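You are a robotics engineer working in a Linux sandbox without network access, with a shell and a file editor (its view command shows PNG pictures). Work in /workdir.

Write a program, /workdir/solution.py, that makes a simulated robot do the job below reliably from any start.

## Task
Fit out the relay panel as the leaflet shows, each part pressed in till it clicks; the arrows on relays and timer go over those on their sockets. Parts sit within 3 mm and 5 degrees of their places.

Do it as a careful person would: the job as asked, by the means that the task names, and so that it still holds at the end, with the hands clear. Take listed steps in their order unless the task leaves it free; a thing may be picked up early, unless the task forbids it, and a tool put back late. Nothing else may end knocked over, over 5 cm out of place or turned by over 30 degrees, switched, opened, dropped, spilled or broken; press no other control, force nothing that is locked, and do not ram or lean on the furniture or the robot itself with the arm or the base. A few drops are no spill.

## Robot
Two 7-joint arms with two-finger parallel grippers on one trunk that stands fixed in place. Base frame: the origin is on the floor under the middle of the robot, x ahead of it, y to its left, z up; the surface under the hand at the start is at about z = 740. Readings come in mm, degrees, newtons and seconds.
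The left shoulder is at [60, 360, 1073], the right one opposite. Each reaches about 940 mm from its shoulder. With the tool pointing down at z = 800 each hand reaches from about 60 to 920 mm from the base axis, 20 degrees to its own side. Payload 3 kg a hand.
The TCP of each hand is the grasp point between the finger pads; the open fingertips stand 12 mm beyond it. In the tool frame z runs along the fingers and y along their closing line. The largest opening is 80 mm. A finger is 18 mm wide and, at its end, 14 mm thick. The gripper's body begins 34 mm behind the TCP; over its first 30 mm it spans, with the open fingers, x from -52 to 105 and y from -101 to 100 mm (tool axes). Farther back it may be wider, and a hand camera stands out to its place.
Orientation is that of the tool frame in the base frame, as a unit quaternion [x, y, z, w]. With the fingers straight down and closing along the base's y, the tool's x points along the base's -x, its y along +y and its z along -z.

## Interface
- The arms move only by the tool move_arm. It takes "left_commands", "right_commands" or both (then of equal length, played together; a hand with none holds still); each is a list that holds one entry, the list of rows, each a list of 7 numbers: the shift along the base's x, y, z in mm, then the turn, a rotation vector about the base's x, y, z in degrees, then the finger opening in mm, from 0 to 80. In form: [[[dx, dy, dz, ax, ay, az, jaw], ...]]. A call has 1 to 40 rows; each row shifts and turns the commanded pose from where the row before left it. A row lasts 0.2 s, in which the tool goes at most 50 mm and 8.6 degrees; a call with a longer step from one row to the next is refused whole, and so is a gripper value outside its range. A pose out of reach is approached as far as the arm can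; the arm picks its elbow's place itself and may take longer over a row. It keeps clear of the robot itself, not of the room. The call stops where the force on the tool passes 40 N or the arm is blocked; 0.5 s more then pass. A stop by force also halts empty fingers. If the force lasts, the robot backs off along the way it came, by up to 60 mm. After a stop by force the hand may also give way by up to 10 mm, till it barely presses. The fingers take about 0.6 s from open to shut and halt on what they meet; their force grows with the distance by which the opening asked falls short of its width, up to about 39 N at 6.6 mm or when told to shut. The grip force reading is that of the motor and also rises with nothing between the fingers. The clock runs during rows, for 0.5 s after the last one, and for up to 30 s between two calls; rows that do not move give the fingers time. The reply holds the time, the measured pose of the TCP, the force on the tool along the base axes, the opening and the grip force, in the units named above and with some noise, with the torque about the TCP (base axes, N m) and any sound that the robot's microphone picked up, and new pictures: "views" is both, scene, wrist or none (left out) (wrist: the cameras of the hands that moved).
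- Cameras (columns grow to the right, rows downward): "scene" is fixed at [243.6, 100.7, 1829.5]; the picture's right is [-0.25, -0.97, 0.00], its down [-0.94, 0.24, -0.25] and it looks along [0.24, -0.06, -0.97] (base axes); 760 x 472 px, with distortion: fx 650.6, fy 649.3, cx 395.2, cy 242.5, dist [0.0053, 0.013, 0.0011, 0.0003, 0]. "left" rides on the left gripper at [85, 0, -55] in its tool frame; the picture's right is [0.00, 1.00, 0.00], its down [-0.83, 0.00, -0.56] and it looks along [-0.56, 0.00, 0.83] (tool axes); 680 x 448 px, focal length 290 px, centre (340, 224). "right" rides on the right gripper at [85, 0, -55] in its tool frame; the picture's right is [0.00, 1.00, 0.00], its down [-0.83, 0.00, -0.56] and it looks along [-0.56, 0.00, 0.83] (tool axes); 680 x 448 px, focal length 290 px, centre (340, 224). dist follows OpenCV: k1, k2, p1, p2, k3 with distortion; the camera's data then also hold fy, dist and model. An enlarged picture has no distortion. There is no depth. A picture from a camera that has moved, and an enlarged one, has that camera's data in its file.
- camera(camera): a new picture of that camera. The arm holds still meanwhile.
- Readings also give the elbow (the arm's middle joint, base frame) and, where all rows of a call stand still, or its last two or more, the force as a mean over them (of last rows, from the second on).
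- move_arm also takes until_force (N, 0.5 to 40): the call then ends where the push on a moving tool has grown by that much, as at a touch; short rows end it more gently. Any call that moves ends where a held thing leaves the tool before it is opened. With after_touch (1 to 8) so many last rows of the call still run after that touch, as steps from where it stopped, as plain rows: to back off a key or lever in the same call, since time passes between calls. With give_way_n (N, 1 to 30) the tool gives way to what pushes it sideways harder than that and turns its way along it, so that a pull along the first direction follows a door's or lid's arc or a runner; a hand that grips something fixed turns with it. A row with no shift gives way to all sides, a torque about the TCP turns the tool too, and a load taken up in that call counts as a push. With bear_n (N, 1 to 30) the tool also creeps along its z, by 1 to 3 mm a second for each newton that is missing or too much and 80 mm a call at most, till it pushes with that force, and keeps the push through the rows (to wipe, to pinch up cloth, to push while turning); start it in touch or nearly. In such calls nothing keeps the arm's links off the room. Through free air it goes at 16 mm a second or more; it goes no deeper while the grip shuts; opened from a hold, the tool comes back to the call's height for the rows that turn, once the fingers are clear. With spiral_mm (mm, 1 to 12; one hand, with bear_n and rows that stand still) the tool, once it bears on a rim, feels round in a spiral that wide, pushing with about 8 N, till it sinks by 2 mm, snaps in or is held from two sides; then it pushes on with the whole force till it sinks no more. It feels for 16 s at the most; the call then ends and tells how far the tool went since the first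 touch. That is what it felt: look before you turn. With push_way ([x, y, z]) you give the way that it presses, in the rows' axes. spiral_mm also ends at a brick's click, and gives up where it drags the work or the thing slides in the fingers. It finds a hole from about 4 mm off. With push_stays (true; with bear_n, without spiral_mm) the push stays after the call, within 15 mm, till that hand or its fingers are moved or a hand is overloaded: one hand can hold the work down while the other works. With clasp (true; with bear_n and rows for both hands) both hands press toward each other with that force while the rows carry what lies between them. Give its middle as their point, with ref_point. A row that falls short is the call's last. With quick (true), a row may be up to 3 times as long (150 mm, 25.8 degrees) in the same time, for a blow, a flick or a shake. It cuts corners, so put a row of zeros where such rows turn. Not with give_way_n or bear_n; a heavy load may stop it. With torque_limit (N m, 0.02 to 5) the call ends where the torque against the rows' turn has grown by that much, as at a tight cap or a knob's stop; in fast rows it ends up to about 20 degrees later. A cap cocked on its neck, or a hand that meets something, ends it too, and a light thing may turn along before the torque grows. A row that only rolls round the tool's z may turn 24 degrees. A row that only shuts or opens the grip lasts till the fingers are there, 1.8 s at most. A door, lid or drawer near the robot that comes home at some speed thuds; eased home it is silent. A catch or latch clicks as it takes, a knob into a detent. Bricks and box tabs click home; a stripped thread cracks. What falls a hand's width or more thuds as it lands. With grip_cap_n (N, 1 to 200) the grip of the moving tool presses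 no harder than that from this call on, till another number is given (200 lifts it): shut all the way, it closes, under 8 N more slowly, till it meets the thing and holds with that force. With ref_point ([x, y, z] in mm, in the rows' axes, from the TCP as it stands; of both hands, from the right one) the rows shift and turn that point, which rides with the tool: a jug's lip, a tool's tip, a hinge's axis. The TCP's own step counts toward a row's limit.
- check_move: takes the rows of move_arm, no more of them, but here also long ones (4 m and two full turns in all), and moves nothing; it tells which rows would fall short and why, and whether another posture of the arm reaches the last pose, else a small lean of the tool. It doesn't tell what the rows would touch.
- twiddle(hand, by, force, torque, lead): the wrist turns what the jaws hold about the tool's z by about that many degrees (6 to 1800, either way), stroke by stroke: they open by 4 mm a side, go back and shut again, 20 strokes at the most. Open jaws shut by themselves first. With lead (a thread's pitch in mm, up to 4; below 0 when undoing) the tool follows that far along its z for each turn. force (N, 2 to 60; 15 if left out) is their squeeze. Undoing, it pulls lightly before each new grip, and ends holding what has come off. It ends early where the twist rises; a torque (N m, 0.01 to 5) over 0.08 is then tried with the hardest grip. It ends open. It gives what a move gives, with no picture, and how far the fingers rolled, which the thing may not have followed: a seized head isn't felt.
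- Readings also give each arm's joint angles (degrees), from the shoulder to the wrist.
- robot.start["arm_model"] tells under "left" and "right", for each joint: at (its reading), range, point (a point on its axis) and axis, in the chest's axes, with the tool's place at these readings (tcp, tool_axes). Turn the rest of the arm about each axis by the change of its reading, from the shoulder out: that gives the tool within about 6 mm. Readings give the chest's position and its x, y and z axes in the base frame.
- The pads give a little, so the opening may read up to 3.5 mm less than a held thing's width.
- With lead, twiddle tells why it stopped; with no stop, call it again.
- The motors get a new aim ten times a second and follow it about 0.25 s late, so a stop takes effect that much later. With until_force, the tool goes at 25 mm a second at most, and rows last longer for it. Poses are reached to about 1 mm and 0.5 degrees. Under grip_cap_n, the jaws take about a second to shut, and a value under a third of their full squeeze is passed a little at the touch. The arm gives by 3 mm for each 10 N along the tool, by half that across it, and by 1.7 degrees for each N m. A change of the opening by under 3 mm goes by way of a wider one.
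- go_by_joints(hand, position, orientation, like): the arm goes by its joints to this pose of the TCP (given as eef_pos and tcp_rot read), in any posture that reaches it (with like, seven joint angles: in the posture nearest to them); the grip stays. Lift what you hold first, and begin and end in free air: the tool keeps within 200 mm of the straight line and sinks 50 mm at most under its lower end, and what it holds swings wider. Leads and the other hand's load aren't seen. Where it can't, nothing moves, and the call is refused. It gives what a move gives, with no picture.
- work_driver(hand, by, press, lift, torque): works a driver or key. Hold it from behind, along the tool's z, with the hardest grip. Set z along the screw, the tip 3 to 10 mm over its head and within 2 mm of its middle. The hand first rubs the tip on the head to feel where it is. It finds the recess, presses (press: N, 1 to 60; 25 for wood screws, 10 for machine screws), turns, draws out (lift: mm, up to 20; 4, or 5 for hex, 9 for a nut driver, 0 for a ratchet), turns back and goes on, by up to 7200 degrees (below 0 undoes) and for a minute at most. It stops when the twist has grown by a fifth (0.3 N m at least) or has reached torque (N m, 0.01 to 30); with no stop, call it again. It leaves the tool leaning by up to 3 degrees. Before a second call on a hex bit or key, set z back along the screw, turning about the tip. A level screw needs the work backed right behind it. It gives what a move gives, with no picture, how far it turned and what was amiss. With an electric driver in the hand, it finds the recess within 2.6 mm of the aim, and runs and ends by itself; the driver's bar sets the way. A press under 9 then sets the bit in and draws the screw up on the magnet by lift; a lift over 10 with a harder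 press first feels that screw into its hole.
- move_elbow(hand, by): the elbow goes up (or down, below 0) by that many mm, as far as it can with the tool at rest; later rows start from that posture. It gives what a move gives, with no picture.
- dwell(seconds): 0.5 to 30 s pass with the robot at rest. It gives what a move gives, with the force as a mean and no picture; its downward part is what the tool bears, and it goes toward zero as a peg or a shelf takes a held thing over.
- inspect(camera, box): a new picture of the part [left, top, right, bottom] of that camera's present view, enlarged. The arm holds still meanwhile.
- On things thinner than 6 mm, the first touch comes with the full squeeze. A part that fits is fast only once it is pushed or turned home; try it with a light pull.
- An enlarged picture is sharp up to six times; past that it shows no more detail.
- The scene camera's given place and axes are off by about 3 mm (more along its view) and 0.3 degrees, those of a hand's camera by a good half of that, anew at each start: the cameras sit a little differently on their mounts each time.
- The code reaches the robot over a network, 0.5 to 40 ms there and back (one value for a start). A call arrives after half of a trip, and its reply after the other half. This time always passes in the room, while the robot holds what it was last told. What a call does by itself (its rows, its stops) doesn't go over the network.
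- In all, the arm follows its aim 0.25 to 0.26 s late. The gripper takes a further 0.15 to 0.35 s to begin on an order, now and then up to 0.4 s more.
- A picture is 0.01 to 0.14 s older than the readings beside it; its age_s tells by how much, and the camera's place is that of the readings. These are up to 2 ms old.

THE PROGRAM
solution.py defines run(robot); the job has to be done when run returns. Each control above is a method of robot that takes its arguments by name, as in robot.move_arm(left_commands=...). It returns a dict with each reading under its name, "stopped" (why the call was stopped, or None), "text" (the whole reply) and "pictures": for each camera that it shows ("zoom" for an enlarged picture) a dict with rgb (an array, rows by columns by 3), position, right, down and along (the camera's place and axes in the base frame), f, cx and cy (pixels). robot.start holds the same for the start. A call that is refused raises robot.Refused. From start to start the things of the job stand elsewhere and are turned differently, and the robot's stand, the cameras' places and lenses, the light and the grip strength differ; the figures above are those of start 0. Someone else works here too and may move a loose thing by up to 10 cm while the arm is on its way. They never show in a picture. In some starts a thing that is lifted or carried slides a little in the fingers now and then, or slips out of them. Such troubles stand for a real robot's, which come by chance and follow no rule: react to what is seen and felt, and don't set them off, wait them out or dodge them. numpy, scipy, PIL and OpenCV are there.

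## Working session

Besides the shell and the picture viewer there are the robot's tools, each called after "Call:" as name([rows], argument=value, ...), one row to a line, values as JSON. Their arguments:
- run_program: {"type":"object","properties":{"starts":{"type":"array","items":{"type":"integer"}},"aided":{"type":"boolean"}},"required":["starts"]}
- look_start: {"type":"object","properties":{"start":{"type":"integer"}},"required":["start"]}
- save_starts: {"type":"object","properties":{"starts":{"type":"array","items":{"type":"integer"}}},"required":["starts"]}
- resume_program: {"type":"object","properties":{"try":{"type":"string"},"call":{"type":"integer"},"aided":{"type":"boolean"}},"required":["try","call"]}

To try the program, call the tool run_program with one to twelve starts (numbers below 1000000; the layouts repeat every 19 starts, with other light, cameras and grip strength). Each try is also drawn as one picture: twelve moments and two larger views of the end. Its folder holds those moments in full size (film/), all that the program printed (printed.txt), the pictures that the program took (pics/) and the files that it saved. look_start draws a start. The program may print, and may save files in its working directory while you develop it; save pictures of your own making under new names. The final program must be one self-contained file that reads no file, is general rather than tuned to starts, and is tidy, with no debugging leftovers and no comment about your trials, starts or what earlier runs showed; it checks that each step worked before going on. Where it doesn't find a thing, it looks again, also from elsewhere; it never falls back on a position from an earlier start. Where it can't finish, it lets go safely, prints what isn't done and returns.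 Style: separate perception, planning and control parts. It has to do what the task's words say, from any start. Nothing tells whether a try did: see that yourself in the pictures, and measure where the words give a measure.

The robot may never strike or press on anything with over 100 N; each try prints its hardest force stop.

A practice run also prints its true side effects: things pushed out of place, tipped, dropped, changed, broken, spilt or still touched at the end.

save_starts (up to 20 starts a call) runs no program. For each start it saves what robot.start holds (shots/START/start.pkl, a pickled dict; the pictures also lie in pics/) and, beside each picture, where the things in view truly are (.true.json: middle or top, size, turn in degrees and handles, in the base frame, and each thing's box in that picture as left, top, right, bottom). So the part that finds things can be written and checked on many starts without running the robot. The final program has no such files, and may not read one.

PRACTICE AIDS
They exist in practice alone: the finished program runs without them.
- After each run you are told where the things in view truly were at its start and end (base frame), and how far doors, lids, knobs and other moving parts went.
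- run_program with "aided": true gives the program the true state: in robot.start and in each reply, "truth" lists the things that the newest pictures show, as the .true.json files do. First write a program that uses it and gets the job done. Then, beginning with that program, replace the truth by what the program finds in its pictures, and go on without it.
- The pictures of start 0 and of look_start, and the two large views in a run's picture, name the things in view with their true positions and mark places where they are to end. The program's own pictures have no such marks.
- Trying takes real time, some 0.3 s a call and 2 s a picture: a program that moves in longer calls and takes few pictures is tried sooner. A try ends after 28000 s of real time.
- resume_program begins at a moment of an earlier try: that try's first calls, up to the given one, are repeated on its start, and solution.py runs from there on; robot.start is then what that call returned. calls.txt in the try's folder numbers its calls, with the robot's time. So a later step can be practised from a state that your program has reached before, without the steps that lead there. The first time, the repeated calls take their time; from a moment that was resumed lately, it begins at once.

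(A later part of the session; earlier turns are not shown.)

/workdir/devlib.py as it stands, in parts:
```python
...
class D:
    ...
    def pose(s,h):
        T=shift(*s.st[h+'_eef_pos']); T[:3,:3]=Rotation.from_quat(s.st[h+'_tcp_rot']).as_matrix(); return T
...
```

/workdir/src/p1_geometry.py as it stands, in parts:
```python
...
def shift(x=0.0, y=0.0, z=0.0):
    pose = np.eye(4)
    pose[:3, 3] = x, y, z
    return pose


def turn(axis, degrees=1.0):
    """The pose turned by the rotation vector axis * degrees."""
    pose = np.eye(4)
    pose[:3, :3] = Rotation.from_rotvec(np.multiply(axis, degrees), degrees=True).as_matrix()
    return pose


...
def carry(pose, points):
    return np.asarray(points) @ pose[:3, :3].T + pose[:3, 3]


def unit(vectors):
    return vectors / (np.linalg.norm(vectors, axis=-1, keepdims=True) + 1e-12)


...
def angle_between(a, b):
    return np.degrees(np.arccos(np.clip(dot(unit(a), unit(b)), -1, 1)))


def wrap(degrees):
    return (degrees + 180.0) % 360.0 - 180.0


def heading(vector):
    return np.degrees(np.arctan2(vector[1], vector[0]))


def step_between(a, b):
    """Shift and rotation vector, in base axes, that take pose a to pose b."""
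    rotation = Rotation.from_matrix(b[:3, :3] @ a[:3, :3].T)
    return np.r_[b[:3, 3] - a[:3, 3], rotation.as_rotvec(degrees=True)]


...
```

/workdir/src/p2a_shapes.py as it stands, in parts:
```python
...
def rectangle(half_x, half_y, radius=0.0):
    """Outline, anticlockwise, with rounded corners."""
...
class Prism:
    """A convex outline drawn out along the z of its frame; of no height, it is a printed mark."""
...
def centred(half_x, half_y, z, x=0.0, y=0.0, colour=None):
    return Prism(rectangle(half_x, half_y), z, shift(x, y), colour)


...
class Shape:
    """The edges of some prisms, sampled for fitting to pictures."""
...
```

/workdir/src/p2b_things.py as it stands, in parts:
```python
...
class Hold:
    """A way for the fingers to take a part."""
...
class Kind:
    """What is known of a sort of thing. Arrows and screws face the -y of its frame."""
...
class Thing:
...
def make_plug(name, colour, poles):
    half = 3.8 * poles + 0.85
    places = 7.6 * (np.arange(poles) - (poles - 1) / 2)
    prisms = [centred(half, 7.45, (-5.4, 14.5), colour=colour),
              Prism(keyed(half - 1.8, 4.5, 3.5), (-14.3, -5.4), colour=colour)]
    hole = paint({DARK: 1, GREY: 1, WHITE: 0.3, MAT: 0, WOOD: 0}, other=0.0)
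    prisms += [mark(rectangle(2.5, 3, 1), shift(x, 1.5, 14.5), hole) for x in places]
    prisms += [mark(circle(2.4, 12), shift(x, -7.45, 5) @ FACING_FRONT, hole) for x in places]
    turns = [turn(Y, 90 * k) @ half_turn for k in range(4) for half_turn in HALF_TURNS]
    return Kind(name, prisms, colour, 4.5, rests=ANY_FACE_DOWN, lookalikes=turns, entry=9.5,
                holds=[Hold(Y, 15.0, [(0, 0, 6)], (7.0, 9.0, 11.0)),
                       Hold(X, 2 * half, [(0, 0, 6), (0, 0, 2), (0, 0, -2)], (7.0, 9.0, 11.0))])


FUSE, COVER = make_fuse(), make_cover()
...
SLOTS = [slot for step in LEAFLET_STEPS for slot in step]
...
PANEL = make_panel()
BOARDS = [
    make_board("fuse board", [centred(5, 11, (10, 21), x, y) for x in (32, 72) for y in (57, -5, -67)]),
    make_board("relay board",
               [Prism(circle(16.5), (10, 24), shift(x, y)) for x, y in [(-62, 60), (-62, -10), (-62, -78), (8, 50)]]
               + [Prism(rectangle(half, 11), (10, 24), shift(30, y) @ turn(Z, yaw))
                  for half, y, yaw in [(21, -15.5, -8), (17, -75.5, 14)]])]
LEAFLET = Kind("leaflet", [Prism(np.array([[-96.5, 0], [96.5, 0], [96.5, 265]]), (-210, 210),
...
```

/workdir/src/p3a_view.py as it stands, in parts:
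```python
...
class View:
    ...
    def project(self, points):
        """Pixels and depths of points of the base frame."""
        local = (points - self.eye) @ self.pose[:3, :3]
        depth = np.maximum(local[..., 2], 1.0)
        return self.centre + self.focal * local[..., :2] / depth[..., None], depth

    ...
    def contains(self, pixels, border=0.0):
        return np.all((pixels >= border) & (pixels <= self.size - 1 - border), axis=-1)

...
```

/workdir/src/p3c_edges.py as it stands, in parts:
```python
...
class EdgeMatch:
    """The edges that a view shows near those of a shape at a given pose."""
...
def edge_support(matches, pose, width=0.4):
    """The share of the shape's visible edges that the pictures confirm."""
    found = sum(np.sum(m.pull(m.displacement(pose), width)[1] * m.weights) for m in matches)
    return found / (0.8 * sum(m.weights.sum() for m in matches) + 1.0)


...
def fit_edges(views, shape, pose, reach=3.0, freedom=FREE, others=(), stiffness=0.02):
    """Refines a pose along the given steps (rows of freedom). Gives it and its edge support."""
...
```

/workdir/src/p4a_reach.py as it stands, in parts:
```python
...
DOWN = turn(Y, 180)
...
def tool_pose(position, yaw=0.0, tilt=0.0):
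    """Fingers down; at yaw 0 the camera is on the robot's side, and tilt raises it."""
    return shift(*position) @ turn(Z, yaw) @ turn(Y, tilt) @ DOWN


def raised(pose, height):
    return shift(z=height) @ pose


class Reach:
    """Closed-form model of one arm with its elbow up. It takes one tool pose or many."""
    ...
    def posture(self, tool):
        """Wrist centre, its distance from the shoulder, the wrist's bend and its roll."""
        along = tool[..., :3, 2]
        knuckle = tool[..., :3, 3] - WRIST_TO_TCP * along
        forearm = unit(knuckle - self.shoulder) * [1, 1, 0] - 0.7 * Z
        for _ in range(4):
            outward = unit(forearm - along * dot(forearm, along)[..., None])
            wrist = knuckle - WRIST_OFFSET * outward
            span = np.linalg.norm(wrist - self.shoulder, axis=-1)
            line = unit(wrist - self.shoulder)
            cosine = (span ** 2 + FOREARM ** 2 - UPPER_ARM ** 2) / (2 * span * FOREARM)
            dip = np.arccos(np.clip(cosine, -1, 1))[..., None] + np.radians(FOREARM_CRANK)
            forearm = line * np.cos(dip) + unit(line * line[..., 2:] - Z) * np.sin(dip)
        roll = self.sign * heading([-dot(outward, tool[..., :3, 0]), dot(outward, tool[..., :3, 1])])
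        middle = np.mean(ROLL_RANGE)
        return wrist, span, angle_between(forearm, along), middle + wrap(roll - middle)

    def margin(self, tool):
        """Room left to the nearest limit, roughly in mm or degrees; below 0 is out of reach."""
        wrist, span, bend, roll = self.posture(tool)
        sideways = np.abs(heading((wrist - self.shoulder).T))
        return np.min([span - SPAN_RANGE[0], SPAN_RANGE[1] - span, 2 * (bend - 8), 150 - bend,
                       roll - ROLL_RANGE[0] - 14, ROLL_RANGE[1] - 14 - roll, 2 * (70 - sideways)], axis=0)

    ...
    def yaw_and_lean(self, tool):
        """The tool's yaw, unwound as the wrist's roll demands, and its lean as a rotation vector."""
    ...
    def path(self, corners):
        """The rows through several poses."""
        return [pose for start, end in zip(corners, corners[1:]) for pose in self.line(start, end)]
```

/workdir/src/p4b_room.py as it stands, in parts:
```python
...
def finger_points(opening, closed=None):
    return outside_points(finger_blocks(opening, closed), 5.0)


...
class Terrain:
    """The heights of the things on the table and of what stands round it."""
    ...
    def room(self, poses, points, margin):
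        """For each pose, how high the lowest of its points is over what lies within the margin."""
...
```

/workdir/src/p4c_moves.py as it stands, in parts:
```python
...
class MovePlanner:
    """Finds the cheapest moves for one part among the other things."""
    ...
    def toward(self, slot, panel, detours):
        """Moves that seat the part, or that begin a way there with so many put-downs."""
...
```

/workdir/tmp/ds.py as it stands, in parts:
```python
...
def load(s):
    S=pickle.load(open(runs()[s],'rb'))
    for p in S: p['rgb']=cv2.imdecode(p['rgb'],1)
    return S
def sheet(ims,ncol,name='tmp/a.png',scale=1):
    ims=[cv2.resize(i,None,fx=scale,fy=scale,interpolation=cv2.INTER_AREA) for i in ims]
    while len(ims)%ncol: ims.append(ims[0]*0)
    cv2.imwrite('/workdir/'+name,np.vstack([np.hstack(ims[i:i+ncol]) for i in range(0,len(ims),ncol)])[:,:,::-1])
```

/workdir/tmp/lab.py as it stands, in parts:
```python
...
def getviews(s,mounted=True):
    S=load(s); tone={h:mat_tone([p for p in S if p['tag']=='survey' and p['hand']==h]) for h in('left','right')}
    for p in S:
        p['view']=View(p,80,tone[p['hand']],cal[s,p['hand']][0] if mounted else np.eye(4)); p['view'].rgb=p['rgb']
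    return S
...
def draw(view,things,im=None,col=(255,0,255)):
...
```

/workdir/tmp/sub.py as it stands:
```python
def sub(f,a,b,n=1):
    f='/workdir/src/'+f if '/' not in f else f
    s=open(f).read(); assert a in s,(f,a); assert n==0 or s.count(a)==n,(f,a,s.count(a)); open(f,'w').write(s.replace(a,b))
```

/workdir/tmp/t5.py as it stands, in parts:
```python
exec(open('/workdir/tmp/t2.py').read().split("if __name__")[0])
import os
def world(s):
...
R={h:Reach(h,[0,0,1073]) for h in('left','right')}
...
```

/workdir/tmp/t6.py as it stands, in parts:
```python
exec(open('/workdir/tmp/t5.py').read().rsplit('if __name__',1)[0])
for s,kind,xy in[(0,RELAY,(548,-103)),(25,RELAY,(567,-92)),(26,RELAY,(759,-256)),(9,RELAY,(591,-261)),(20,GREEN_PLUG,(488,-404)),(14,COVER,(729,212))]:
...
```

View /workdir/tmp/a.png

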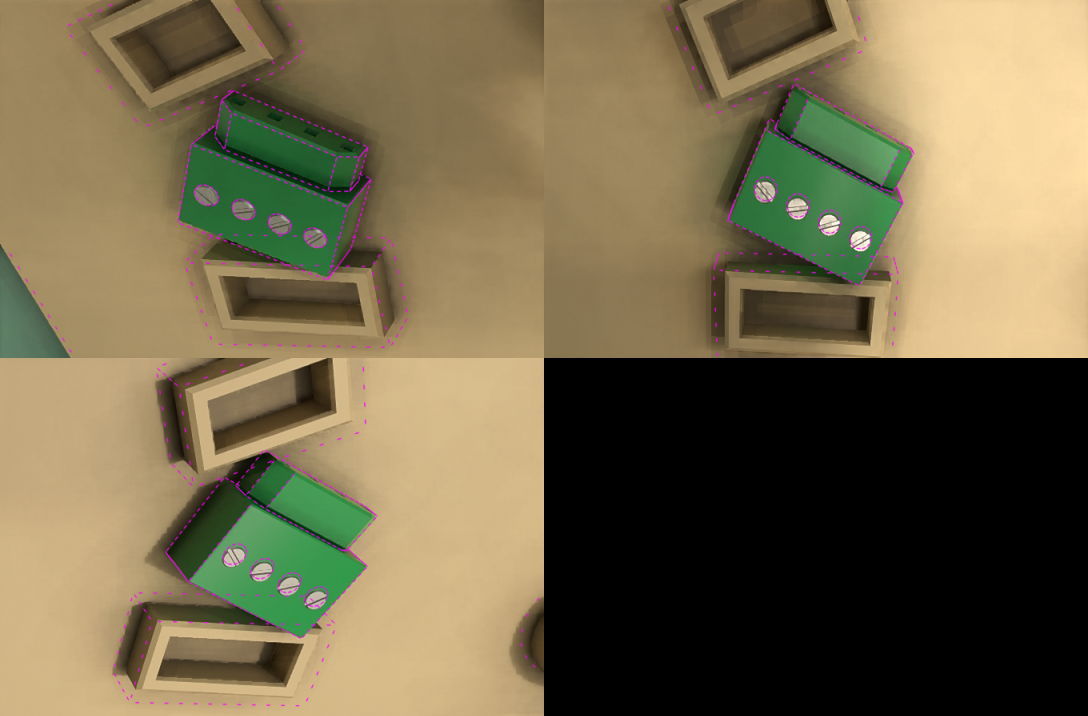

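View /workdir/tmp/b.png

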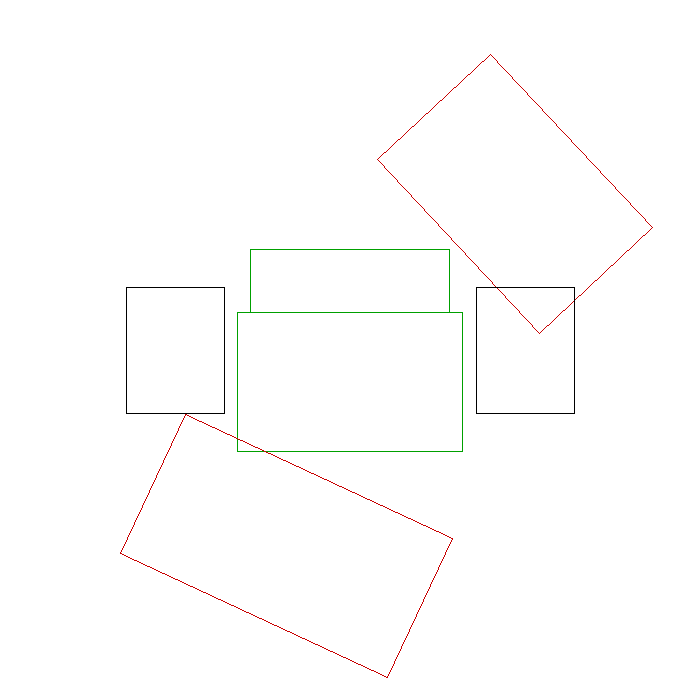

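```bash
cd /workdir && cat > tmp/t7.py <<'E'
exec(open('/workdir/tmp/t5.py').read().rsplit('if __name__',1)[0])
from scipy.optimize import minimize
for s in (20,21,25,9,27):
  table,things=world(s); S=getviews(s)
  B=[t for t in things if t.kind is BOARDS[1]][0]; oth=[t for t in things if not t.kind.flat]
  h='right'; V=[q['view'] for q in S if q['hand']==h and q['tag'] in('close','survey')]
  B.pose,sup=fit_edges(V,Shape([centred(100,115,(0,10))],4),B.pose,3,ON_TABLE,oth)
  for x0 in([30,-15.5,-8,18.5,8.5,21],[30,-75.5,14,14.5,8.5,21]):
    c=carry(B.pose,[x0[0],x0[1],20]); W=[v for v in V if v.contains(v.project(c)[0],20) and v.focal>400]
    if len(W)<2: continue
    def sh(p): return Shape([Prism(rectangle(p[3],p[4]),(10,p[5]),shift(p[0],p[1])@turn(Z,p[2]))],1.5)
    def f(p,w):
        M=[EdgeMatch(v,sh(p),B.pose,2*w,oth) for v in W]; return -edge_support(M,B.pose,w)
    p=np.array(x0,float)
    for w in(1.2,.5): 
        r=minimize(f,p,args=(w,),method='Nelder-Mead',options=dict(initial_simplex=p+np.r_[np.zeros((1,6)),np.eye(6)*1.5*w],maxfev=300)); p=r.x
    print(s,len(W),np.round(p,1),round(r.fun,2))
E
OMP_NUM_THREADS=1 python3 tmp/t7.py
```

```text
20 3 [ 31.2 -17.4  -9.5  16.7   7.   21.8] -0.92
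20 5 [ 29.9 -74.7  14.7  14.    8.8  18.8] -0.84
21 3 [ 30.1 -16.4  -8.3  17.6   7.4  19.7] -0.91
21 4 [ 31.1 -74.3  14.5  14.1   9.   19.2] -0.86
9 8 [ 30.7 -14.8  -9.9  19.    9.2  19.1] -0.94
9 3 [ 29.7 -76.   16.3  14.    7.6  16.4] -0.89
27 3 [ 32.3 -15.4  -9.5  17.8   9.3  19.5] -0.85
```

```bash
cd /workdir && python3 - <<'E'
exec(open('tmp/sub.py').read())
sub('p2b_things.py','''Prism(rectangle(half, 11), (10, 24), shift(30, y) @ turn(Z, yaw))
                  for half, y, yaw in [(21, -15.5, -8), (17, -75.5, 14)]''','''Prism(rectangle(half, 8.5), (10, 19.5), shift(30, y) @ turn(Z, yaw))
                  for half, y, yaw in [(18.3, -15.5, -9), (14.5, -75.3, 15)]''')
E
cat > tmp/t7.py <<'E'
exec(open('/workdir/tmp/t5.py').read().rsplit('if __name__',1)[0])
ims=[]
for s,k,xy in ((20,1,(488,-404)),(9,1,(591,-261)),(18,1,(623,-408)),(20,0,(491,103)),(17,0,(484,389)),(3,0,(564,176))):
  table,things=world(s); S=getviews(s)
  B=[t for t in things if t.kind is BOARDS[k]][0]; oth=[t for t in things if not t.kind.flat]
  c=[q for q in S if q['tag']=='close' and np.linalg.norm(np.array(q['thing']['centre'][:2])-xy)<3]
  V=[q['view'] for q in S if q['hand']==c[0]['hand'] and q['tag'] in('close','survey')]
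  B.pose,sup=fit_edges(V,B.kind.shape,B.pose,3,ON_TABLE,oth)
  K=Kind('x',B.kind.prisms,B.kind.key,5.0)
  ims.append(draw(c[1]['view'],[Thing(K,B.pose)]))
sheet(ims,2,scale=.8)
E
OMP_NUM_THREADS=1 python3 tmp/t7.py
```

```text
(no output)
```

View /workdir/tmp/a.png

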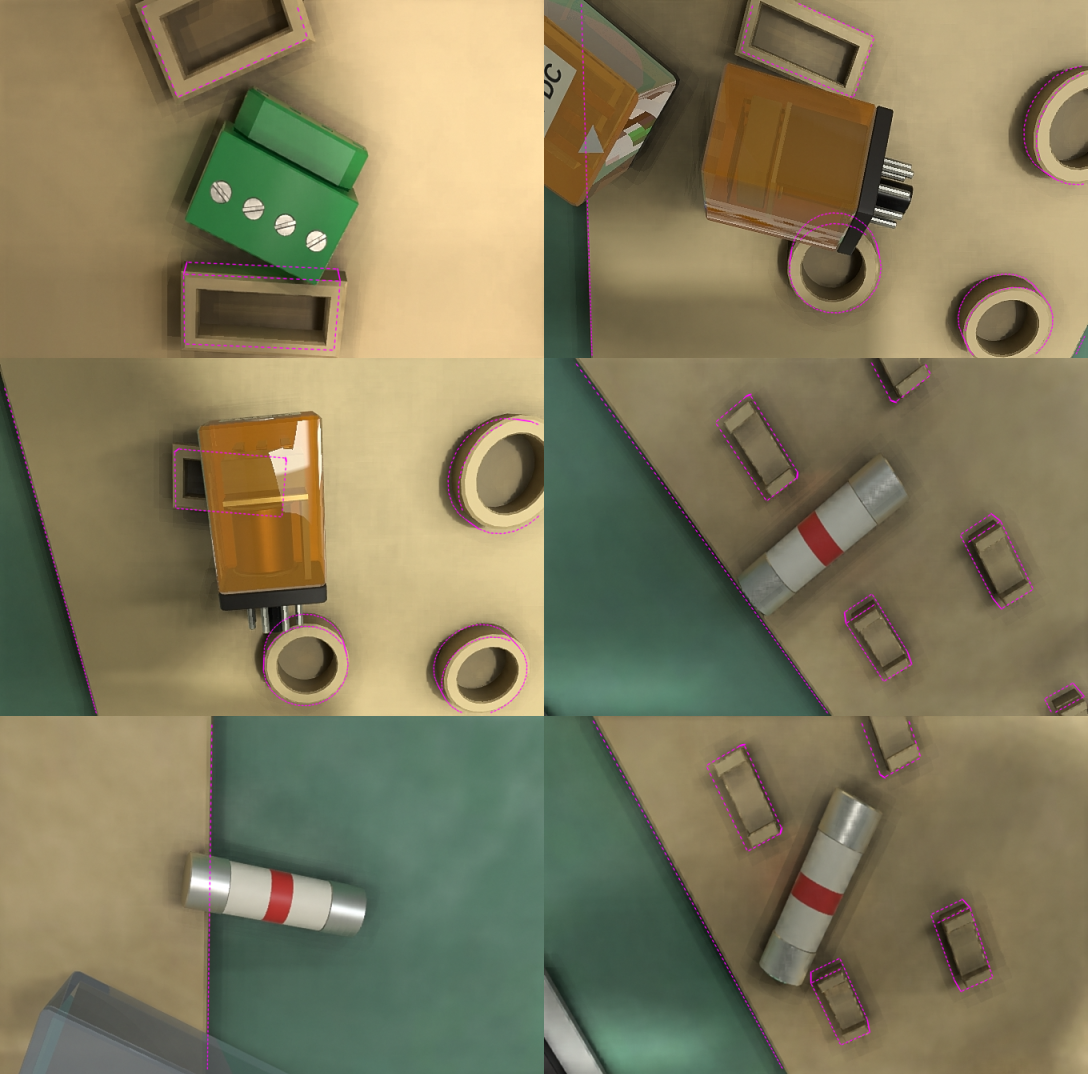

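```bash
cd /workdir && python3 - <<'E'
exec(open('tmp/sub.py').read())
sub('p2b_things.py','''[(0, 0, 6), (0, 0, 2), (0, 0, -2)], (7.0, 9.0, 11.0))])''','''[(0, 0, 6), (0, 0, 2)], (7.0, 9.0, 11.0)),
                       Hold(X, 2 * half, [(0, 0, 3.5)], (14.0, 15.5), 8.0)])''')
E
rm tmp/w*.pkl
cat > tmp/t7.py <<'E'
exec(open('/workdir/tmp/t5.py').read().rsplit('if __name__',1)[0])
table,things=world(15); panel=[t for t in things if t.kind is PANEL][0]; slot=SLOTS[0]
ms=[m for p in things if p.kind is FUSE for m in MovePlanner(p,[t for t in things if t is not p],table,R).toward(slot,panel,0)[:1]]
best=min(ms,key=lambda m:m.cost); a=best.part.pose@best.grasp; b=raised(best.goal@best.grasp,36); r=R[best.side]
print(best.side,np.round(a[:3,3]),np.round(b[:3,3]),r.yaw_and_lean(a),r.yaw_and_lean(b),r.posture(a),r.posture(b))
T=Terrain([t for t in things if t is not best.part],table); pts=np.r_[BODY_POINTS,finger_points(14)]
for h in(820,870,950,1050):
    rows=np.array(r.path([raised(p,h-p[2,3]) for p in(a,b)])); print(h,np.round(r.margin(rows)),np.round(T.room(rows,pts,18)))
print(table.min(0),table.max(0))
E
OMP_NUM_THREADS=1 python3 tmp/t7.py
```

```text
left [313. 126. 754.] [546.  82. 816.] (np.float64(-282.0), array([-7.06225008e-31, -7.01670930e-15, -6.36110936e-15])) (np.float64(-87.00000000000003), array([ 7.06225008e-31, -7.01670930e-15,  1.90833281e-14])) (array([377.60393281,  66.24774594, 960.5       ]), np.float64(447.01106798094065), np.float64(18.12250027980515), np.float64(-59.234225826449574)) (array([ 469.59955671,  125.57973106, 1022.5       ]), np.float64(474.6313404628198), np.float64(28.837129733996395), np.float64(-57.216815052008144))
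820 [-12.  -4.   4.  12.  14.  15.  17.  18.  20.  21.  23.  24.  26.  27.
  29.  31.  32.  34.  36.  38.  40.  42.  42.  43.] [68. 68. 68. 68. 68. 68. 52. 52. 47. 47. 47. 47. 47. 47. 48. 30. 30. 30.
 30. 30. 30. 30. 30. 30.]
870 [-12.  -4.   4.  13.  21.  29.  34.  35.  36.  37.  38.  39.  41.  42.
  43.  44.  46.  47.  49.  50.  52.  54.  54.  54.] [118. 118. 118. 118. 118. 118. 102. 102.  97.  97.  97.  97.  97.  97.
  98.  80.  80.  80.  80.  80.  80.  80.  80.  80.]
950 [-12.  -4.   4.  13.  21.  29.  38.  46.  54.  62.  65.  65.  66.  66.
  67.  68.  69.  70.  71.  72.  73.  74.  75.  75.] [198. 198. 198. 198. 198. 198. 182. 182. 177. 177. 177. 177. 177. 177.
 178. 160. 160. 160. 160. 160. 160. 160. 160. 160.]
1050 [-12.  -4.   4.  13.  21.  29.  38.  46.  54.  62.  70.  71.  72.  73.
  74.  75.  76.  77.  78.  79.  79.  80.  80.  80.] [298. 298. 298. 298. 298. 298. 282. 282. 277. 277. 277. 277. 277. 277.
 278. 260. 260. 260. 260. 260. 260. 260. 260. 260.]
[ 285. -681.] [1083.  663.]
```

```bash
cd /workdir && python3 - <<'E'
exec(open('tmp/sub.py').read())
sub('p4a_reach.py','''        forearm = unit(knuckle - self.shoulder) * [1, 1, 0] - 0.7 * Z
        for _ in range(4):
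            outward = unit(forearm - along * dot(forearm, along)[..., None])
''','''        radial = unit((knuckle - self.shoulder) * [1, 1, 0])
        away = unit(np.cross(np.cross(radial, Z), along))
        forearm = radial - 0.7 * Z
        for _ in range(4):
            outward = forearm - along * dot(forearm, along)[..., None]
            outward = unit(outward + away * np.maximum(0.35 - dot(outward, away), 0)[..., None])
''')
sub('p4a_reach.py','''        return wrist, span, angle_between(forearm, along), middle + wrap(roll - middle)''','''        bend = heading([dot(forearm, along), dot(forearm, outward)])
        return wrist, span, bend, middle + wrap(roll - middle)''')
sub('p4a_reach.py','2 * (bend - 8)','1.5 * (bend + 15)')
E
cat > solution.py <<'E'
import glob,pickle
for f in sorted(glob.glob('/workdir/src/p[0-4]*.py')): exec(compile(open(f).read(),f,'exec'))
def run(robot):
    st=robot.start; rng=np.random.default_rng(int(st['left_eef_pos'][0]*10)); out=[]
    for h in('left','right'):
        R=Reach(h,st['chest position'])
        def pose():
            T=shift(*st[h+'_eef_pos']); T[:3,:3]=Rotation.from_quat(st[h+'_tcp_rot']).as_matrix(); return T
        def rows(poses):
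            P=[pose()]+poses; return [[*map(float,step_between(a,b)),80] for a,b in zip(P,P[1:])]
        park=tool_pose([400,-390*R.sign,1100])
        st=robot.move_arm(**{h+'_commands':[rows(R.path([pose(),raised(pose(),1100-pose()[2,3]),park]))]})
        n=0
        while n<60:
            g=shift(rng.uniform(300,800),-R.sign*rng.uniform(-200,500),rng.uniform(750,800))@turn(Z,rng.uniform(-180,180))@turn(Y,rng.choice([0,0,22,-22,45,-45,56,-56]))@DOWN
            if not -35<R.margin(g)<30: continue
            top=raised(g,100); path=R.path([pose(),top,g])
            if R.margin(np.array(path[:-4])).min()<-35: continue
            if len(path)>40: path=path[1::2]+path[-1:]
            t=robot.check_move(**{h+'_commands':[rows(path)]})['text']; n+=1
            out.append((h,np.array(path),t))
    pickle.dump(out,open('chk.pkl','wb'))
E
```

```text
(no output)
```

Call:
run_program(starts=[0,3], aided=true)

```text
start 0: the program crashed; ended at 4 s after 43 calls; force stops 0; side effects: none; picture: runs/010_start0/film.png
truly, at the start (base frame, mm): relay panel middle [490.0, 44.0, 759.0], turned -90.0 degrees; cartridge fuse middle [557.0, 284.0, 757.0], turned 103.0 degrees; cartridge fuse middle [354.0, 317.0, 755.0], turned -11.0 degrees; cartridge fuse middle [331.0, 133.0, 747.0], turned -155.0 degrees; fuse cover middle [397.0, 440.0, 770.0], turned 107.0 degrees; amber relay middle [548.0, -103.0, 770.0], turned 175.0 degrees; amber relay middle [607.0, -169.0, 771.0], turned 143.0 degrees; amber relay middle [368.0, -359.0, 771.0], turned 53.0 degrees; blue timer middle [479.0, -271.0, 784.0], turned -69.0 degrees; green terminal plug middle [620.0, -274.0, 754.0], turned -38.0 degrees; orange terminal plug middle [363.0, -8.0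, 755.0], turned -20.0 degrees; relay panel leaflet middle [814.0, -5.0, 873.0], turned -110.0 degrees; fuse board middle [477.0, 317.0, 750.0], turned -91.0 degrees; relay board middle [474.0, -240.0, 752.0], turned -90.0 degrees
truly, at the end (base frame, mm): relay panel middle [490.0, 44.0, 759.0], turned -90.0 degrees; cartridge fuse middle [557.0, 284.0, 757.0], turned 103.0 degrees; cartridge fuse middle [354.0, 317.0, 755.0], turned -11.0 degrees; cartridge fuse middle [331.0, 133.0, 747.0], turned -155.0 degrees; fuse cover middle [397.0, 440.0, 770.0], turned 107.0 degrees; amber relay middle [548.0, -103.0, 770.0], turned 175.0 degrees; amber relay middle [607.0, -169.0, 771.0], turned 143.0 degrees; amber relay middle [368.0, -359.0, 771.0], turned 53.0 degrees; blue timer middle [479.0, -271.0, 784.0], turned -69.0 degrees; green terminal plug middle [620.0, -274.0, 754.0], turned -38.0 degrees; orange terminal plug middle [363.0, -8.0, 755.0], turned -20.0 degrees; relay panel leaflet middle [814.0, -5.0, 873.0], turned -110.0 degrees; relay board middle [474.0, -240.0, 752.0], turned -90.0 degrees; fuse board middle [477.0, 317.0, 750.0], turned -91.0 degrees
Traceback (most recent call last):
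  File "solution.py", line 20, in run
    t=robot.check_move(**{h+'_commands':[rows(path)]})['text']; n+=1
      ~~~~~~~~~~~~~~~~^^^^^^^^^^^^^^^^^^^^^^^^^^^^^^^^
Refused: the rows must be a list of 1 to 40 entries

start 3: the program ran to its end; ended at 11 s after 122 calls; force stops 0; side effects: none; picture: runs/010_start3/film.png
truly, at the start (base frame, mm): relay panel middle [604.0, -60.0, 759.0], turned -90.0 degrees; cartridge fuse middle [427.0, 97.0, 747.0], turned -32.0 degrees; cartridge fuse middle [564.0, 176.0, 757.0], turned -46.0 degrees; cartridge fuse middle [468.0, -104.0, 747.0], turned -15.0 degrees; fuse cover middle [489.0, 314.0, 772.0], turned -37.0 degrees; amber relay middle [715.0, -109.0, 771.0], turned -164.0 degrees; amber relay middle [420.0, -34.0, 771.0], turned -130.0 degrees; amber relay middle [472.0, -161.0, 771.0], turned -101.0 degrees; blue timer middle [733.0, -261.0, 774.0], turned 136.0 degrees; green terminal plug middle [417.0, -146.0, 754.0], turned -153.0 degrees; orange terminal plug middle [474.0, -209.0, 754.0], turned 135.0 degrees; fuse board middle [594.0, 244.0, 750.0], turned -85.0 degrees; relay board middle [536.0, -365.0, 752.0], turned -82.0 degrees; relay panel leaflet middle [864.0, 38.0, 873.0], turned -86.0 degrees
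truly, at the end (base frame, mm): relay panel middle [604.0, -60.0, 759.0], turned -90.0 degrees; cartridge fuse middle [427.0, 97.0, 747.0], turned -32.0 degrees; cartridge fuse middle [564.0, 176.0, 757.0], turned -46.0 degrees; cartridge fuse middle [468.0, -104.0, 747.0], turned -15.0 degrees; fuse cover middle [489.0, 314.0, 772.0], turned -37.0 degrees; amber relay middle [715.0, -109.0, 771.0], turned -164.0 degrees; amber relay middle [420.0, -34.0, 771.0], turned -130.0 degrees; amber relay middle [472.0, -161.0, 771.0], turned -101.0 degrees; blue timer middle [733.0, -261.0, 774.0], turned 136.0 degrees; green terminal plug middle [417.0, -146.0, 754.0], turned -153.0 degrees; orange terminal plug middle [474.0, -209.0, 754.0], turned 135.0 degrees; relay board middle [536.0, -365.0, 752.0], turned -82.0 degrees; fuse board middle [594.0, 244.0, 750.0], turned -85.0 degrees
```

```bash
cd /workdir && cat > tmp/t7.py <<'E'
exec(open('/workdir/tmp/t5.py').read().rsplit('if __name__',1)[0])
out=pickle.load(open('runs/010_start3/chk.pkl','rb')); L=[]
for h,path,t in out:
    r=R[h]; _,span,bend,roll=r.posture(path[-1]); L.append((r.margin(path).min(),h[0],round(span),round(bend),round(roll),round(angle_between(path[-1][:3,2],-Z)),'OK' if 'every row' in t else t[:150].replace('\n',' ')))
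for l in sorted(L): 
    if l[-1]!='OK' or l[0]<-12: print(round(l[0]),*l[1:])
print(sum(l[-1]=='OK' and l[0]>0 for l in L),sum(l[-1]=='OK' and -12<l[0]<0 for l in L))
E
OMP_NUM_THREADS=1 python3 tmp/t7.py | cut -c1-170
```

```text
-32 r 280 -36 -104 45 OK
-30 l 595 18 -225 22 OK
-29 r 330 22 134 22 OK
-29 r 649 47 -224 0 OK
-27 l 676 75 132 56 OK
-26 r 238 -1 -221 0 OK
-26 l 500 41 131 22 OK
-26 l 609 -32 -170 56 OK
-26 l 361 29 -206 22 OK
-25 r 468 44 -214 22 OK
-25 l 209 3 -56 0 OK
-24 l 732 78 111 45 left hand would fall short: row 14, 15, 16, 17, 18 (row 14: the arm would meet the other arm; short by 4.0 mm and 0.0 degrees; no clear posture reache
-23 r 667 88 -215 56 OK
-23 l 394 16 128 0 OK
-22 l 635 42 127 0 OK
-22 r 467 22 -217 0 OK
-22 l 218 -2 -138 0 OK
-21 r 729 125 1 56 right hand would fall short: row 17, 19 (row 17: the arm is stretched; short by 9.0 mm and 0.0 degrees; no clear posture reaches the last pose from he
-21 l 489 61 -207 56 left hand would fall short: row 22 (row 22: joint 7 at its end (1 is at the shoulder); short by 5.0 mm and 4.0 degrees; another posture of the arm re
-21 r 653 65 126 45 OK
-21 r 536 -19 126 56 OK
-19 r 323 60 -172 56 OK
-19 l 442 23 124 0 OK
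-19 l 633 20 -214 22 OK
-18 r 234 10 -75 45 OK
-18 l 587 77 -208 56 OK
-18 r 690 67 123 56 OK
-17 r 614 39 122 0 OK
-17 l 518 6 -212 22 OK
-17 r 465 41 -206 22 OK
-16 r 343 46 -192 45 OK
-16 r 724 109 34 45 right hand would fall short: row 18 (row 18: the arm is stretched; short by 11.0 mm and 0.0 degrees; no clear posture reaches the last pose from here;
-15 r 641 92 -206 56 OK
-15 l 459 54 -201 45 OK
-14 l 387 21 119 22 OK
-14 l 499 2 -209 22 OK
-13 r 440 37 117 56 OK
-13 l 239 9 -110 22 OK
-12 l 452 -23 -49 45 OK
-12 l 396 -23 -122 45 OK
-11 l 680 73 -205 22 left hand would fall short: row 17, 18, 19, 20, 21, 22 (row 17: the arm would meet the other arm; short by 22.0 mm and 10.0 degrees; no clear posture
53 26
```

```bash
cd /workdir && ls runs/009_start10 | head; python3 - <<'E'
import pickle
st=pickle.load(open('shots/0/start.pkl','rb')); print([k for k in st]); 
E
grep -rh "heard\|stopped" runs/00[2-6]*/printed.txt | cut -c1-200 | sort | uniq -c | sort -rn | head -20
```

```text
calls.txt
film
film.png
pics
printed.txt
shots.pkl
solution.py
['stopped', 'text', 'time', 'left_eef_pos', 'left_tcp_rot', 'left_wrist_force', 'left_ft_torque', 'left_width', 'left_gripper_force', 'left_joint angles', 'left_elbow', 'right_eef_pos', 'right_tcp_rot', 'right_wrist_force', 'right_ft_torque', 'right_width', 'right_gripper_force', 'right_joint angles', 'right_elbow', 'chest position', 'chest axes', 'pictures', 'arm_model']
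      1 {'stopped': None, 'text': 'every row is in reach', 'every row is in reach': '', 'truth': [{'name': 'relay panel', 'centre': [533.0, -64.0, 759.0], 'size': [290.0, 150.0, 38.0], 'yaw': -85.0, 'tilt': 0
      1 ['time: 73.5', 'right hand out of reach, approached as far as the arm can: row 9 (row 9: the arm is stretched; short by 43.0 mm and 0.0 degrees)', "right joints allow a turn about the tool's z of: [10
      1 71.0 [523.8, 32.2, 799.4] F [-6.3, -0.7, 2.7] T [-0.07, -0.03, -0.13] w 13.3 g 33.4 None ['heard: snap']
      1 66.6 [524.2, 32.3, 803.4] F [0.0, 0.7, -1.1] T [-0.02, 0.04, 0.0] w 13.3 g 33.1 stopped in row 19 (left hand): the force on the tool changed by as much as was asked; the commanded pose now lies on the
      1 30.9 [523.5, 31.5, 779.5] F [2.7, 1.1, 7.2] T [-0.01, -0.05, -0.04] w 13.1 g 33.7 None ['heard: snap']
      1 22.1 [523.5, 31.5, 785.5] F [0.2, 0.6, -2.7] T [0.02, 0.02, -0.03] w 13.1 g 32.8 stopped in row 10 (left hand): the force on the tool changed by as much as was asked; the commanded pose now lies on th
      1 151.8 [573.8, -175.8, 782.9] F [-3.4, 0.6, 9.9] T [0.01, 0.08, 0.02] w 14.1 g 32.8 None ['heard: snap', 'stops so far: 1, the hardest at 40 N']
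      1 144.0 [573.7, -175.9, 788.6] F [0.6, -0.9, -1.4] T [-0.03, 0.0, -0.01] w 14.1 g 32.7 stopped in row 7 (right hand): the force on the tool changed by as much as was asked; the commanded pose now lies o
      1 118.9 [572.3, -114.6, 807.4] F [0.7, -3.6, 0.6] T [0.01, -0.06, 0.05] w 33.8 g 33.2 stopped in row 2 (right hand): the force on the tool passed its limit at 40 N (the readings are from after the stop)
      1 107.0 [572.9, -114.1, 821.1] F [-0.9, -0.3, -0.3] T [0.0, 0.01, -0.01] w 33.7 g 33.4 stopped in row 8 (right hand): the force on the tool changed by as much as was asked; the commanded pose now lies o
      1 0.8682253360748291 0.6985676288604736 {'position': array([ 750.1, -138.3,  954.4]), 'right': array([9.0e-04, 1.0e+00, 2.9e-03]), 'down': array([ 0.8267, -0.0023,  0.5626]), 'along': array([ 0.5626,  0
```

```bash
cd /workdir && cat runs/005_start4/printed.txt | cut -c1-220 | head -70
```

```text
== fuse
10.6 [651.9, 93.1, 753.7] F [-0.3, 0.7, 0.3] T [-0.03, -0.02, 0.01] w 34.6 g 0.0 None []
11.9 [651.9, 93.1, 753.6] F [0.1, -1.0, 0.2] T [0.01, 0.01, 0.02] w 13.1 g 33.0 None []
13.4 [652.4, 92.1, 879.6] F [0.2, 0.9, -0.4] T [-0.03, 0.03, 0.01] w 13.1 g 32.5 None []
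target [523.70296201  32.45343124 781.5       ]
22.1 [523.5, 31.5, 785.5] F [0.2, 0.6, -2.7] T [0.02, 0.02, -0.03] w 13.1 g 32.8 stopped in row 10 (left hand): the force on the tool changed by as much as was asked; the commanded pose now lies on the row's line, as far
23.2 [523.5, 31.5, 785.5] F [3.3, -0.4, -0.8] T [0.01, 0.02, -0.05] w 13.1 g 33.6 None []
24.3 [523.5, 31.4, 785.1] F [3.0, 0.8, 3.1] T [-0.01, 0.01, -0.06] w 13.1 g 33.1 None []
25.4 [523.6, 31.2, 784.7] F [1.1, 1.6, 5.4] T [0.0, 0.02, -0.07] w 13.1 g 32.9 None []
26.5 [523.6, 31.2, 784.2] F [0.3, 2.3, 7.2] T [0.02, -0.02, -0.06] w 13.1 g 32.8 None []
27.6 [523.5, 31.2, 783.6] F [-0.4, 3.5, 10.2] T [0.02, -0.02, -0.06] w 13.1 g 33.0 None []
28.7 [523.5, 31.2, 781.9] F [-1.0, 2.2, 9.5] T [0.01, -0.02, -0.07] w 13.1 g 33.5 None []
29.8 [523.5, 31.5, 780.8] F [0.3, 1.6, 7.9] T [0.01, -0.01, -0.06] w 13.1 g 33.5 None []
30.9 [523.5, 31.5, 779.5] F [2.7, 1.1, 7.2] T [-0.01, -0.05, -0.04] w 13.1 g 33.7 None ['heard: snap']
32.0 [523.5, 31.5, 779.4] F [-1.4, 2.0, 11.4] T [-0.03, 0.03, -0.07] w 13.1 g 32.7 None []
33.1 [523.6, 31.5, 779.4] F [-2.7, 2.7, 14.4] T [-0.04, 0.02, -0.05] w 13.1 g 33.1 None []
34.2 [523.6, 31.5, 779.3] F [-4.9, 5.8, 20.0] T [0.0, 0.03, -0.05] w 13.1 g 32.8 None []
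35.3 [523.6, 31.5, 779.3] F [-6.9, 6.4, 25.3] T [0.04, 0.03, -0.05] w 13.1 g 33.0 None []
36.4 [523.6, 31.0, 778.1] F [-6.3, 6.4, 25.1] T [0.05, 0.06, -0.02] w 13.2 g 33.2 None []
37.5 [523.8, 30.5, 776.7] F [-5.3, 5.0, 25.5] T [0.01, 0.0, 0.0] w 13.0 g 33.1 None []
38.6 [523.8, 30.5, 776.7] F [-4.4, 4.3, 23.2] T [0.01, 0.03, -0.03] w 13.0 g 33.0 None []
40.6 [523.7, 30.5, 776.8] F [0.3, -0.2, 0.4] T [0.01, 0.0, 0.01] w 20.9 g 0.2 None []
== cover
53.0 [686.3, 258.2, 796.2] F [-0.2, -0.4, 2.5] T [-0.03, -0.01, 0.01] w 34.1 g 0.1 None []
54.3 [686.6, 258.0, 796.1] F [-0.4, -0.1, 2.0] T [-0.01, 0.03, 0.01] w 13.3 g 33.0 None []
55.6 [686.0, 259.0, 878.6] F [-0.1, -0.4, -1.6] T [0.0, -0.05, -0.02] w 13.3 g 33.0 None []
target [523.70296201  32.45343124 798.        ]
66.6 [524.2, 32.3, 803.4] F [0.0, 0.7, -1.1] T [-0.02, 0.04, 0.0] w 13.3 g 33.1 stopped in row 19 (left hand): the force on the tool changed by as much as was asked; the commanded pose now lies on the row's line, as far 
67.7 [524.6, 32.3, 803.0] F [-2.8, 0.5, 2.1] T [-0.1, 0.25, -0.1] w 13.3 g 33.4 None []
68.8 [524.3, 32.4, 802.8] F [-2.1, -0.9, 3.4] T [-0.17, 0.33, -0.06] w 13.3 g 33.0 None []
69.9 [524.1, 32.6, 800.2] F [-3.2, -2.1, 2.0] T [-0.13, 0.16, -0.05] w 13.3 g 32.9 None []
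71.0 [523.8, 32.2, 799.4] F [-6.3, -0.7, 2.7] T [-0.07, -0.03, -0.13] w 13.3 g 33.4 None ['heard: snap']
72.1 [523.8, 32.2, 799.4] F [-6.1, 0.9, 7.1] T [-0.05, -0.02, -0.11] w 13.3 g 33.1 None []
73.2 [523.8, 32.2, 799.3] F [-6.5, 3.3, 11.1] T [0.03, 0.05, -0.16] w 13.3 g 33.0 None []
74.3 [523.8, 32.1, 799.3] F [-6.3, 3.1, 13.9] T [-0.03, 0.1, -0.16] w 13.3 g 32.8 None []
75.4 [523.8, 32.1, 799.3] F [-7.3, 3.8, 18.1] T [-0.04, 0.12, -0.13] w 13.3 g 33.2 None []
76.5 [523.8, 32.1, 799.3] F [-9.4, 5.0, 23.1] T [0.01, 0.17, -0.12] w 13.3 g 32.7 None []
77.7 [523.8, 32.1, 799.3] F [-9.4, 2.6, 24.6] T [0.01, 0.24, -0.09] w 13.3 g 33.5 None []
78.8 [523.8, 32.1, 799.3] F [-11.4, 7.9, 30.0] T [0.07, 0.25, -0.12] w 13.3 g 33.0 None []
79.9 [523.8, 32.1, 799.3] F [-9.3, 5.8, 24.7] T [0.02, 0.16, -0.14] w 13.3 g 32.9 None []
82.0 [523.9, 32.2, 799.4] F [0.8, 0.5, 0.5] T [-0.01, -0.03, 0.02] w 21.6 g 0.1 None []
left hand would fall short: row 1 (row 1: the arm is stretched; short by 129.0 mm and 0.0 degrees; no clear posture reaches the last pose from here)
left hand would fall short: row 1 (row 1: joint 7 at its end (1 is at the shoulder); short by 0.0 mm and 47.0 degrees; another posture of the arm reaches the last pose)
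== relay
95.2 [659.0, -61.9, 793.4] F [1.3, -0.5, -0.1] T [-0.01, 0.01, -0.04] w 54.1 g 0.1 None []
96.8 [659.0, -62.0, 793.5] F [-0.1, 0.3, 1.1] T [-0.03, 0.02, 0.02] w 33.7 g 33.0 None []
98.1 [657.6, -61.4, 878.9] F [1.1, 0.4, -0.7] T [-0.05, -0.01, 0.0] w 33.7 g 33.5 None []
target [ 572.01914138 -114.59263913  810.        ]
107.0 [572.9, -114.1, 821.1] F [-0.9, -0.3, -0.3] T [0.0, 0.01, -0.01] w 33.7 g 33.4 stopped in row 8 (right hand): the force on the tool changed by as much as was asked; the commanded pose now lies on the row's line, as
108.2 [572.7, -114.1, 821.1] F [-3.2, -3.4, 4.4] T [-0.17, 0.18, -0.03] w 33.7 g 33.4 None []
109.3 [572.5, -114.3, 821.0] F [-2.9, -1.6, 6.1] T [-0.08, 0.16, 0.0] w 33.7 g 33.1 None []
110.4 [572.7, -114.1, 821.0] F [-5.8, -3.9, 8.8] T [-0.19, 0.29, 0.02] w 33.7 g 32.8 None []
111.5 [572.5, -114.2, 820.9] F [-5.5, -4.9, 13.6] T [-0.18, 0.26, -0.04] w 33.7 g 33.0 None []
112.6 [572.5, -114.2, 820.8] F [-6.1, -5.5, 16.9] T [-0.21, 0.33, 0.03] w 33.7 g 32.5 None []
113.7 [572.6, -114.3, 820.7] F [-9.3, -4.6, 20.1] T [-0.16, 0.43, 0.01] w 33.7 g 32.9 None []
114.8 [572.5, -114.4, 820.3] F [-9.2, -4.3, 22.0] T [-0.13, 0.41, 0.02] w 33.7 g 32.9 None []
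115.9 [572.4, -114.2, 820.2] F [-9.7, -6.7, 24.3] T [-0.31, 0.4, 0.03] w 33.7 g 32.7 None []
117.0 [572.4, -114.1, 820.0] F [-9.7, -6.1, 26.0] T [-0.31, 0.42, 0.02] w 33.7 g 32.8 None []
118.1 [572.7, -113.7, 819.7] F [-9.8, -6.4, 30.0] T [-0.25, 0.46, 0.0] w 33.8 g 33.2 None []
118.9 [572.3, -114.6, 807.4] F [0.7, -3.6, 0.6] T [0.01, -0.06, 0.05] w 33.8 g 33.2 stopped in row 2 (right hand): the force on the tool passed its limit at 40 N (the readings are from after the stop); the commanded pose
120.2 [572.0, -113.5, 807.5] F [-0.4, 1.1, -0.2] T [0.01, -0.04, 0.04] w 40.7 g 0.1 None ['stops so far: 1, the hardest at 40 N']
== green
129.3 [757.5, -69.6, 768.6] F [0.4, -0.4, 0.6] T [-0.01, -0.04, 0.02] w 35.0 g 0.1 None ['stops so far: 1, the hardest at 40 N']
131.0 [757.5, -69.6, 768.7] F [-0.8, -0.2, 1.2] T [-0.04, -0.02, -0.01] w 14.1 g 33.4 None ['stops so far: 1, the hardest at 40 N']
132.5 [759.0, -69.5, 880.4] F [0.1, 0.2, 0.0] T [0.03, 0.0, 0.04] w 14.1 g 32.6 None ['stops so far: 1, the hardest at 40 N']
target [ 573.97999324 -176.69058643  781.        ]
144.0 [573.7, -175.9, 788.6] F [0.6, -0.9, -1.4] T [-0.03, 0.0, -0.01] w 14.1 g 32.7 stopped in row 7 (right hand): the force on the tool changed by as much as was asked; the commanded pose now lies on the row's line, as
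145.1 [573.8, -176.0, 788.6] F [-0.5, 2.5, 2.3] T [0.1, 0.06, 0.01] w 14.1 g 33.2 None ['stops so far: 1, the hardest at 40 N']
146.2 [573.8, -176.1, 788.4] F [-1.8, 2.3, 3.8] T [0.06, 0.0, -0.01] w 14.1 g 32.9 None ['stops so far: 1, the hardest at 40 N']
147.3 [573.8, -175.9, 787.7] F [-1.6, 0.9, 5.9] T [0.02, 0.05, -0.01] w 14.1 g 33.1 None ['stops so far: 1, the hardest at 40 N']
```

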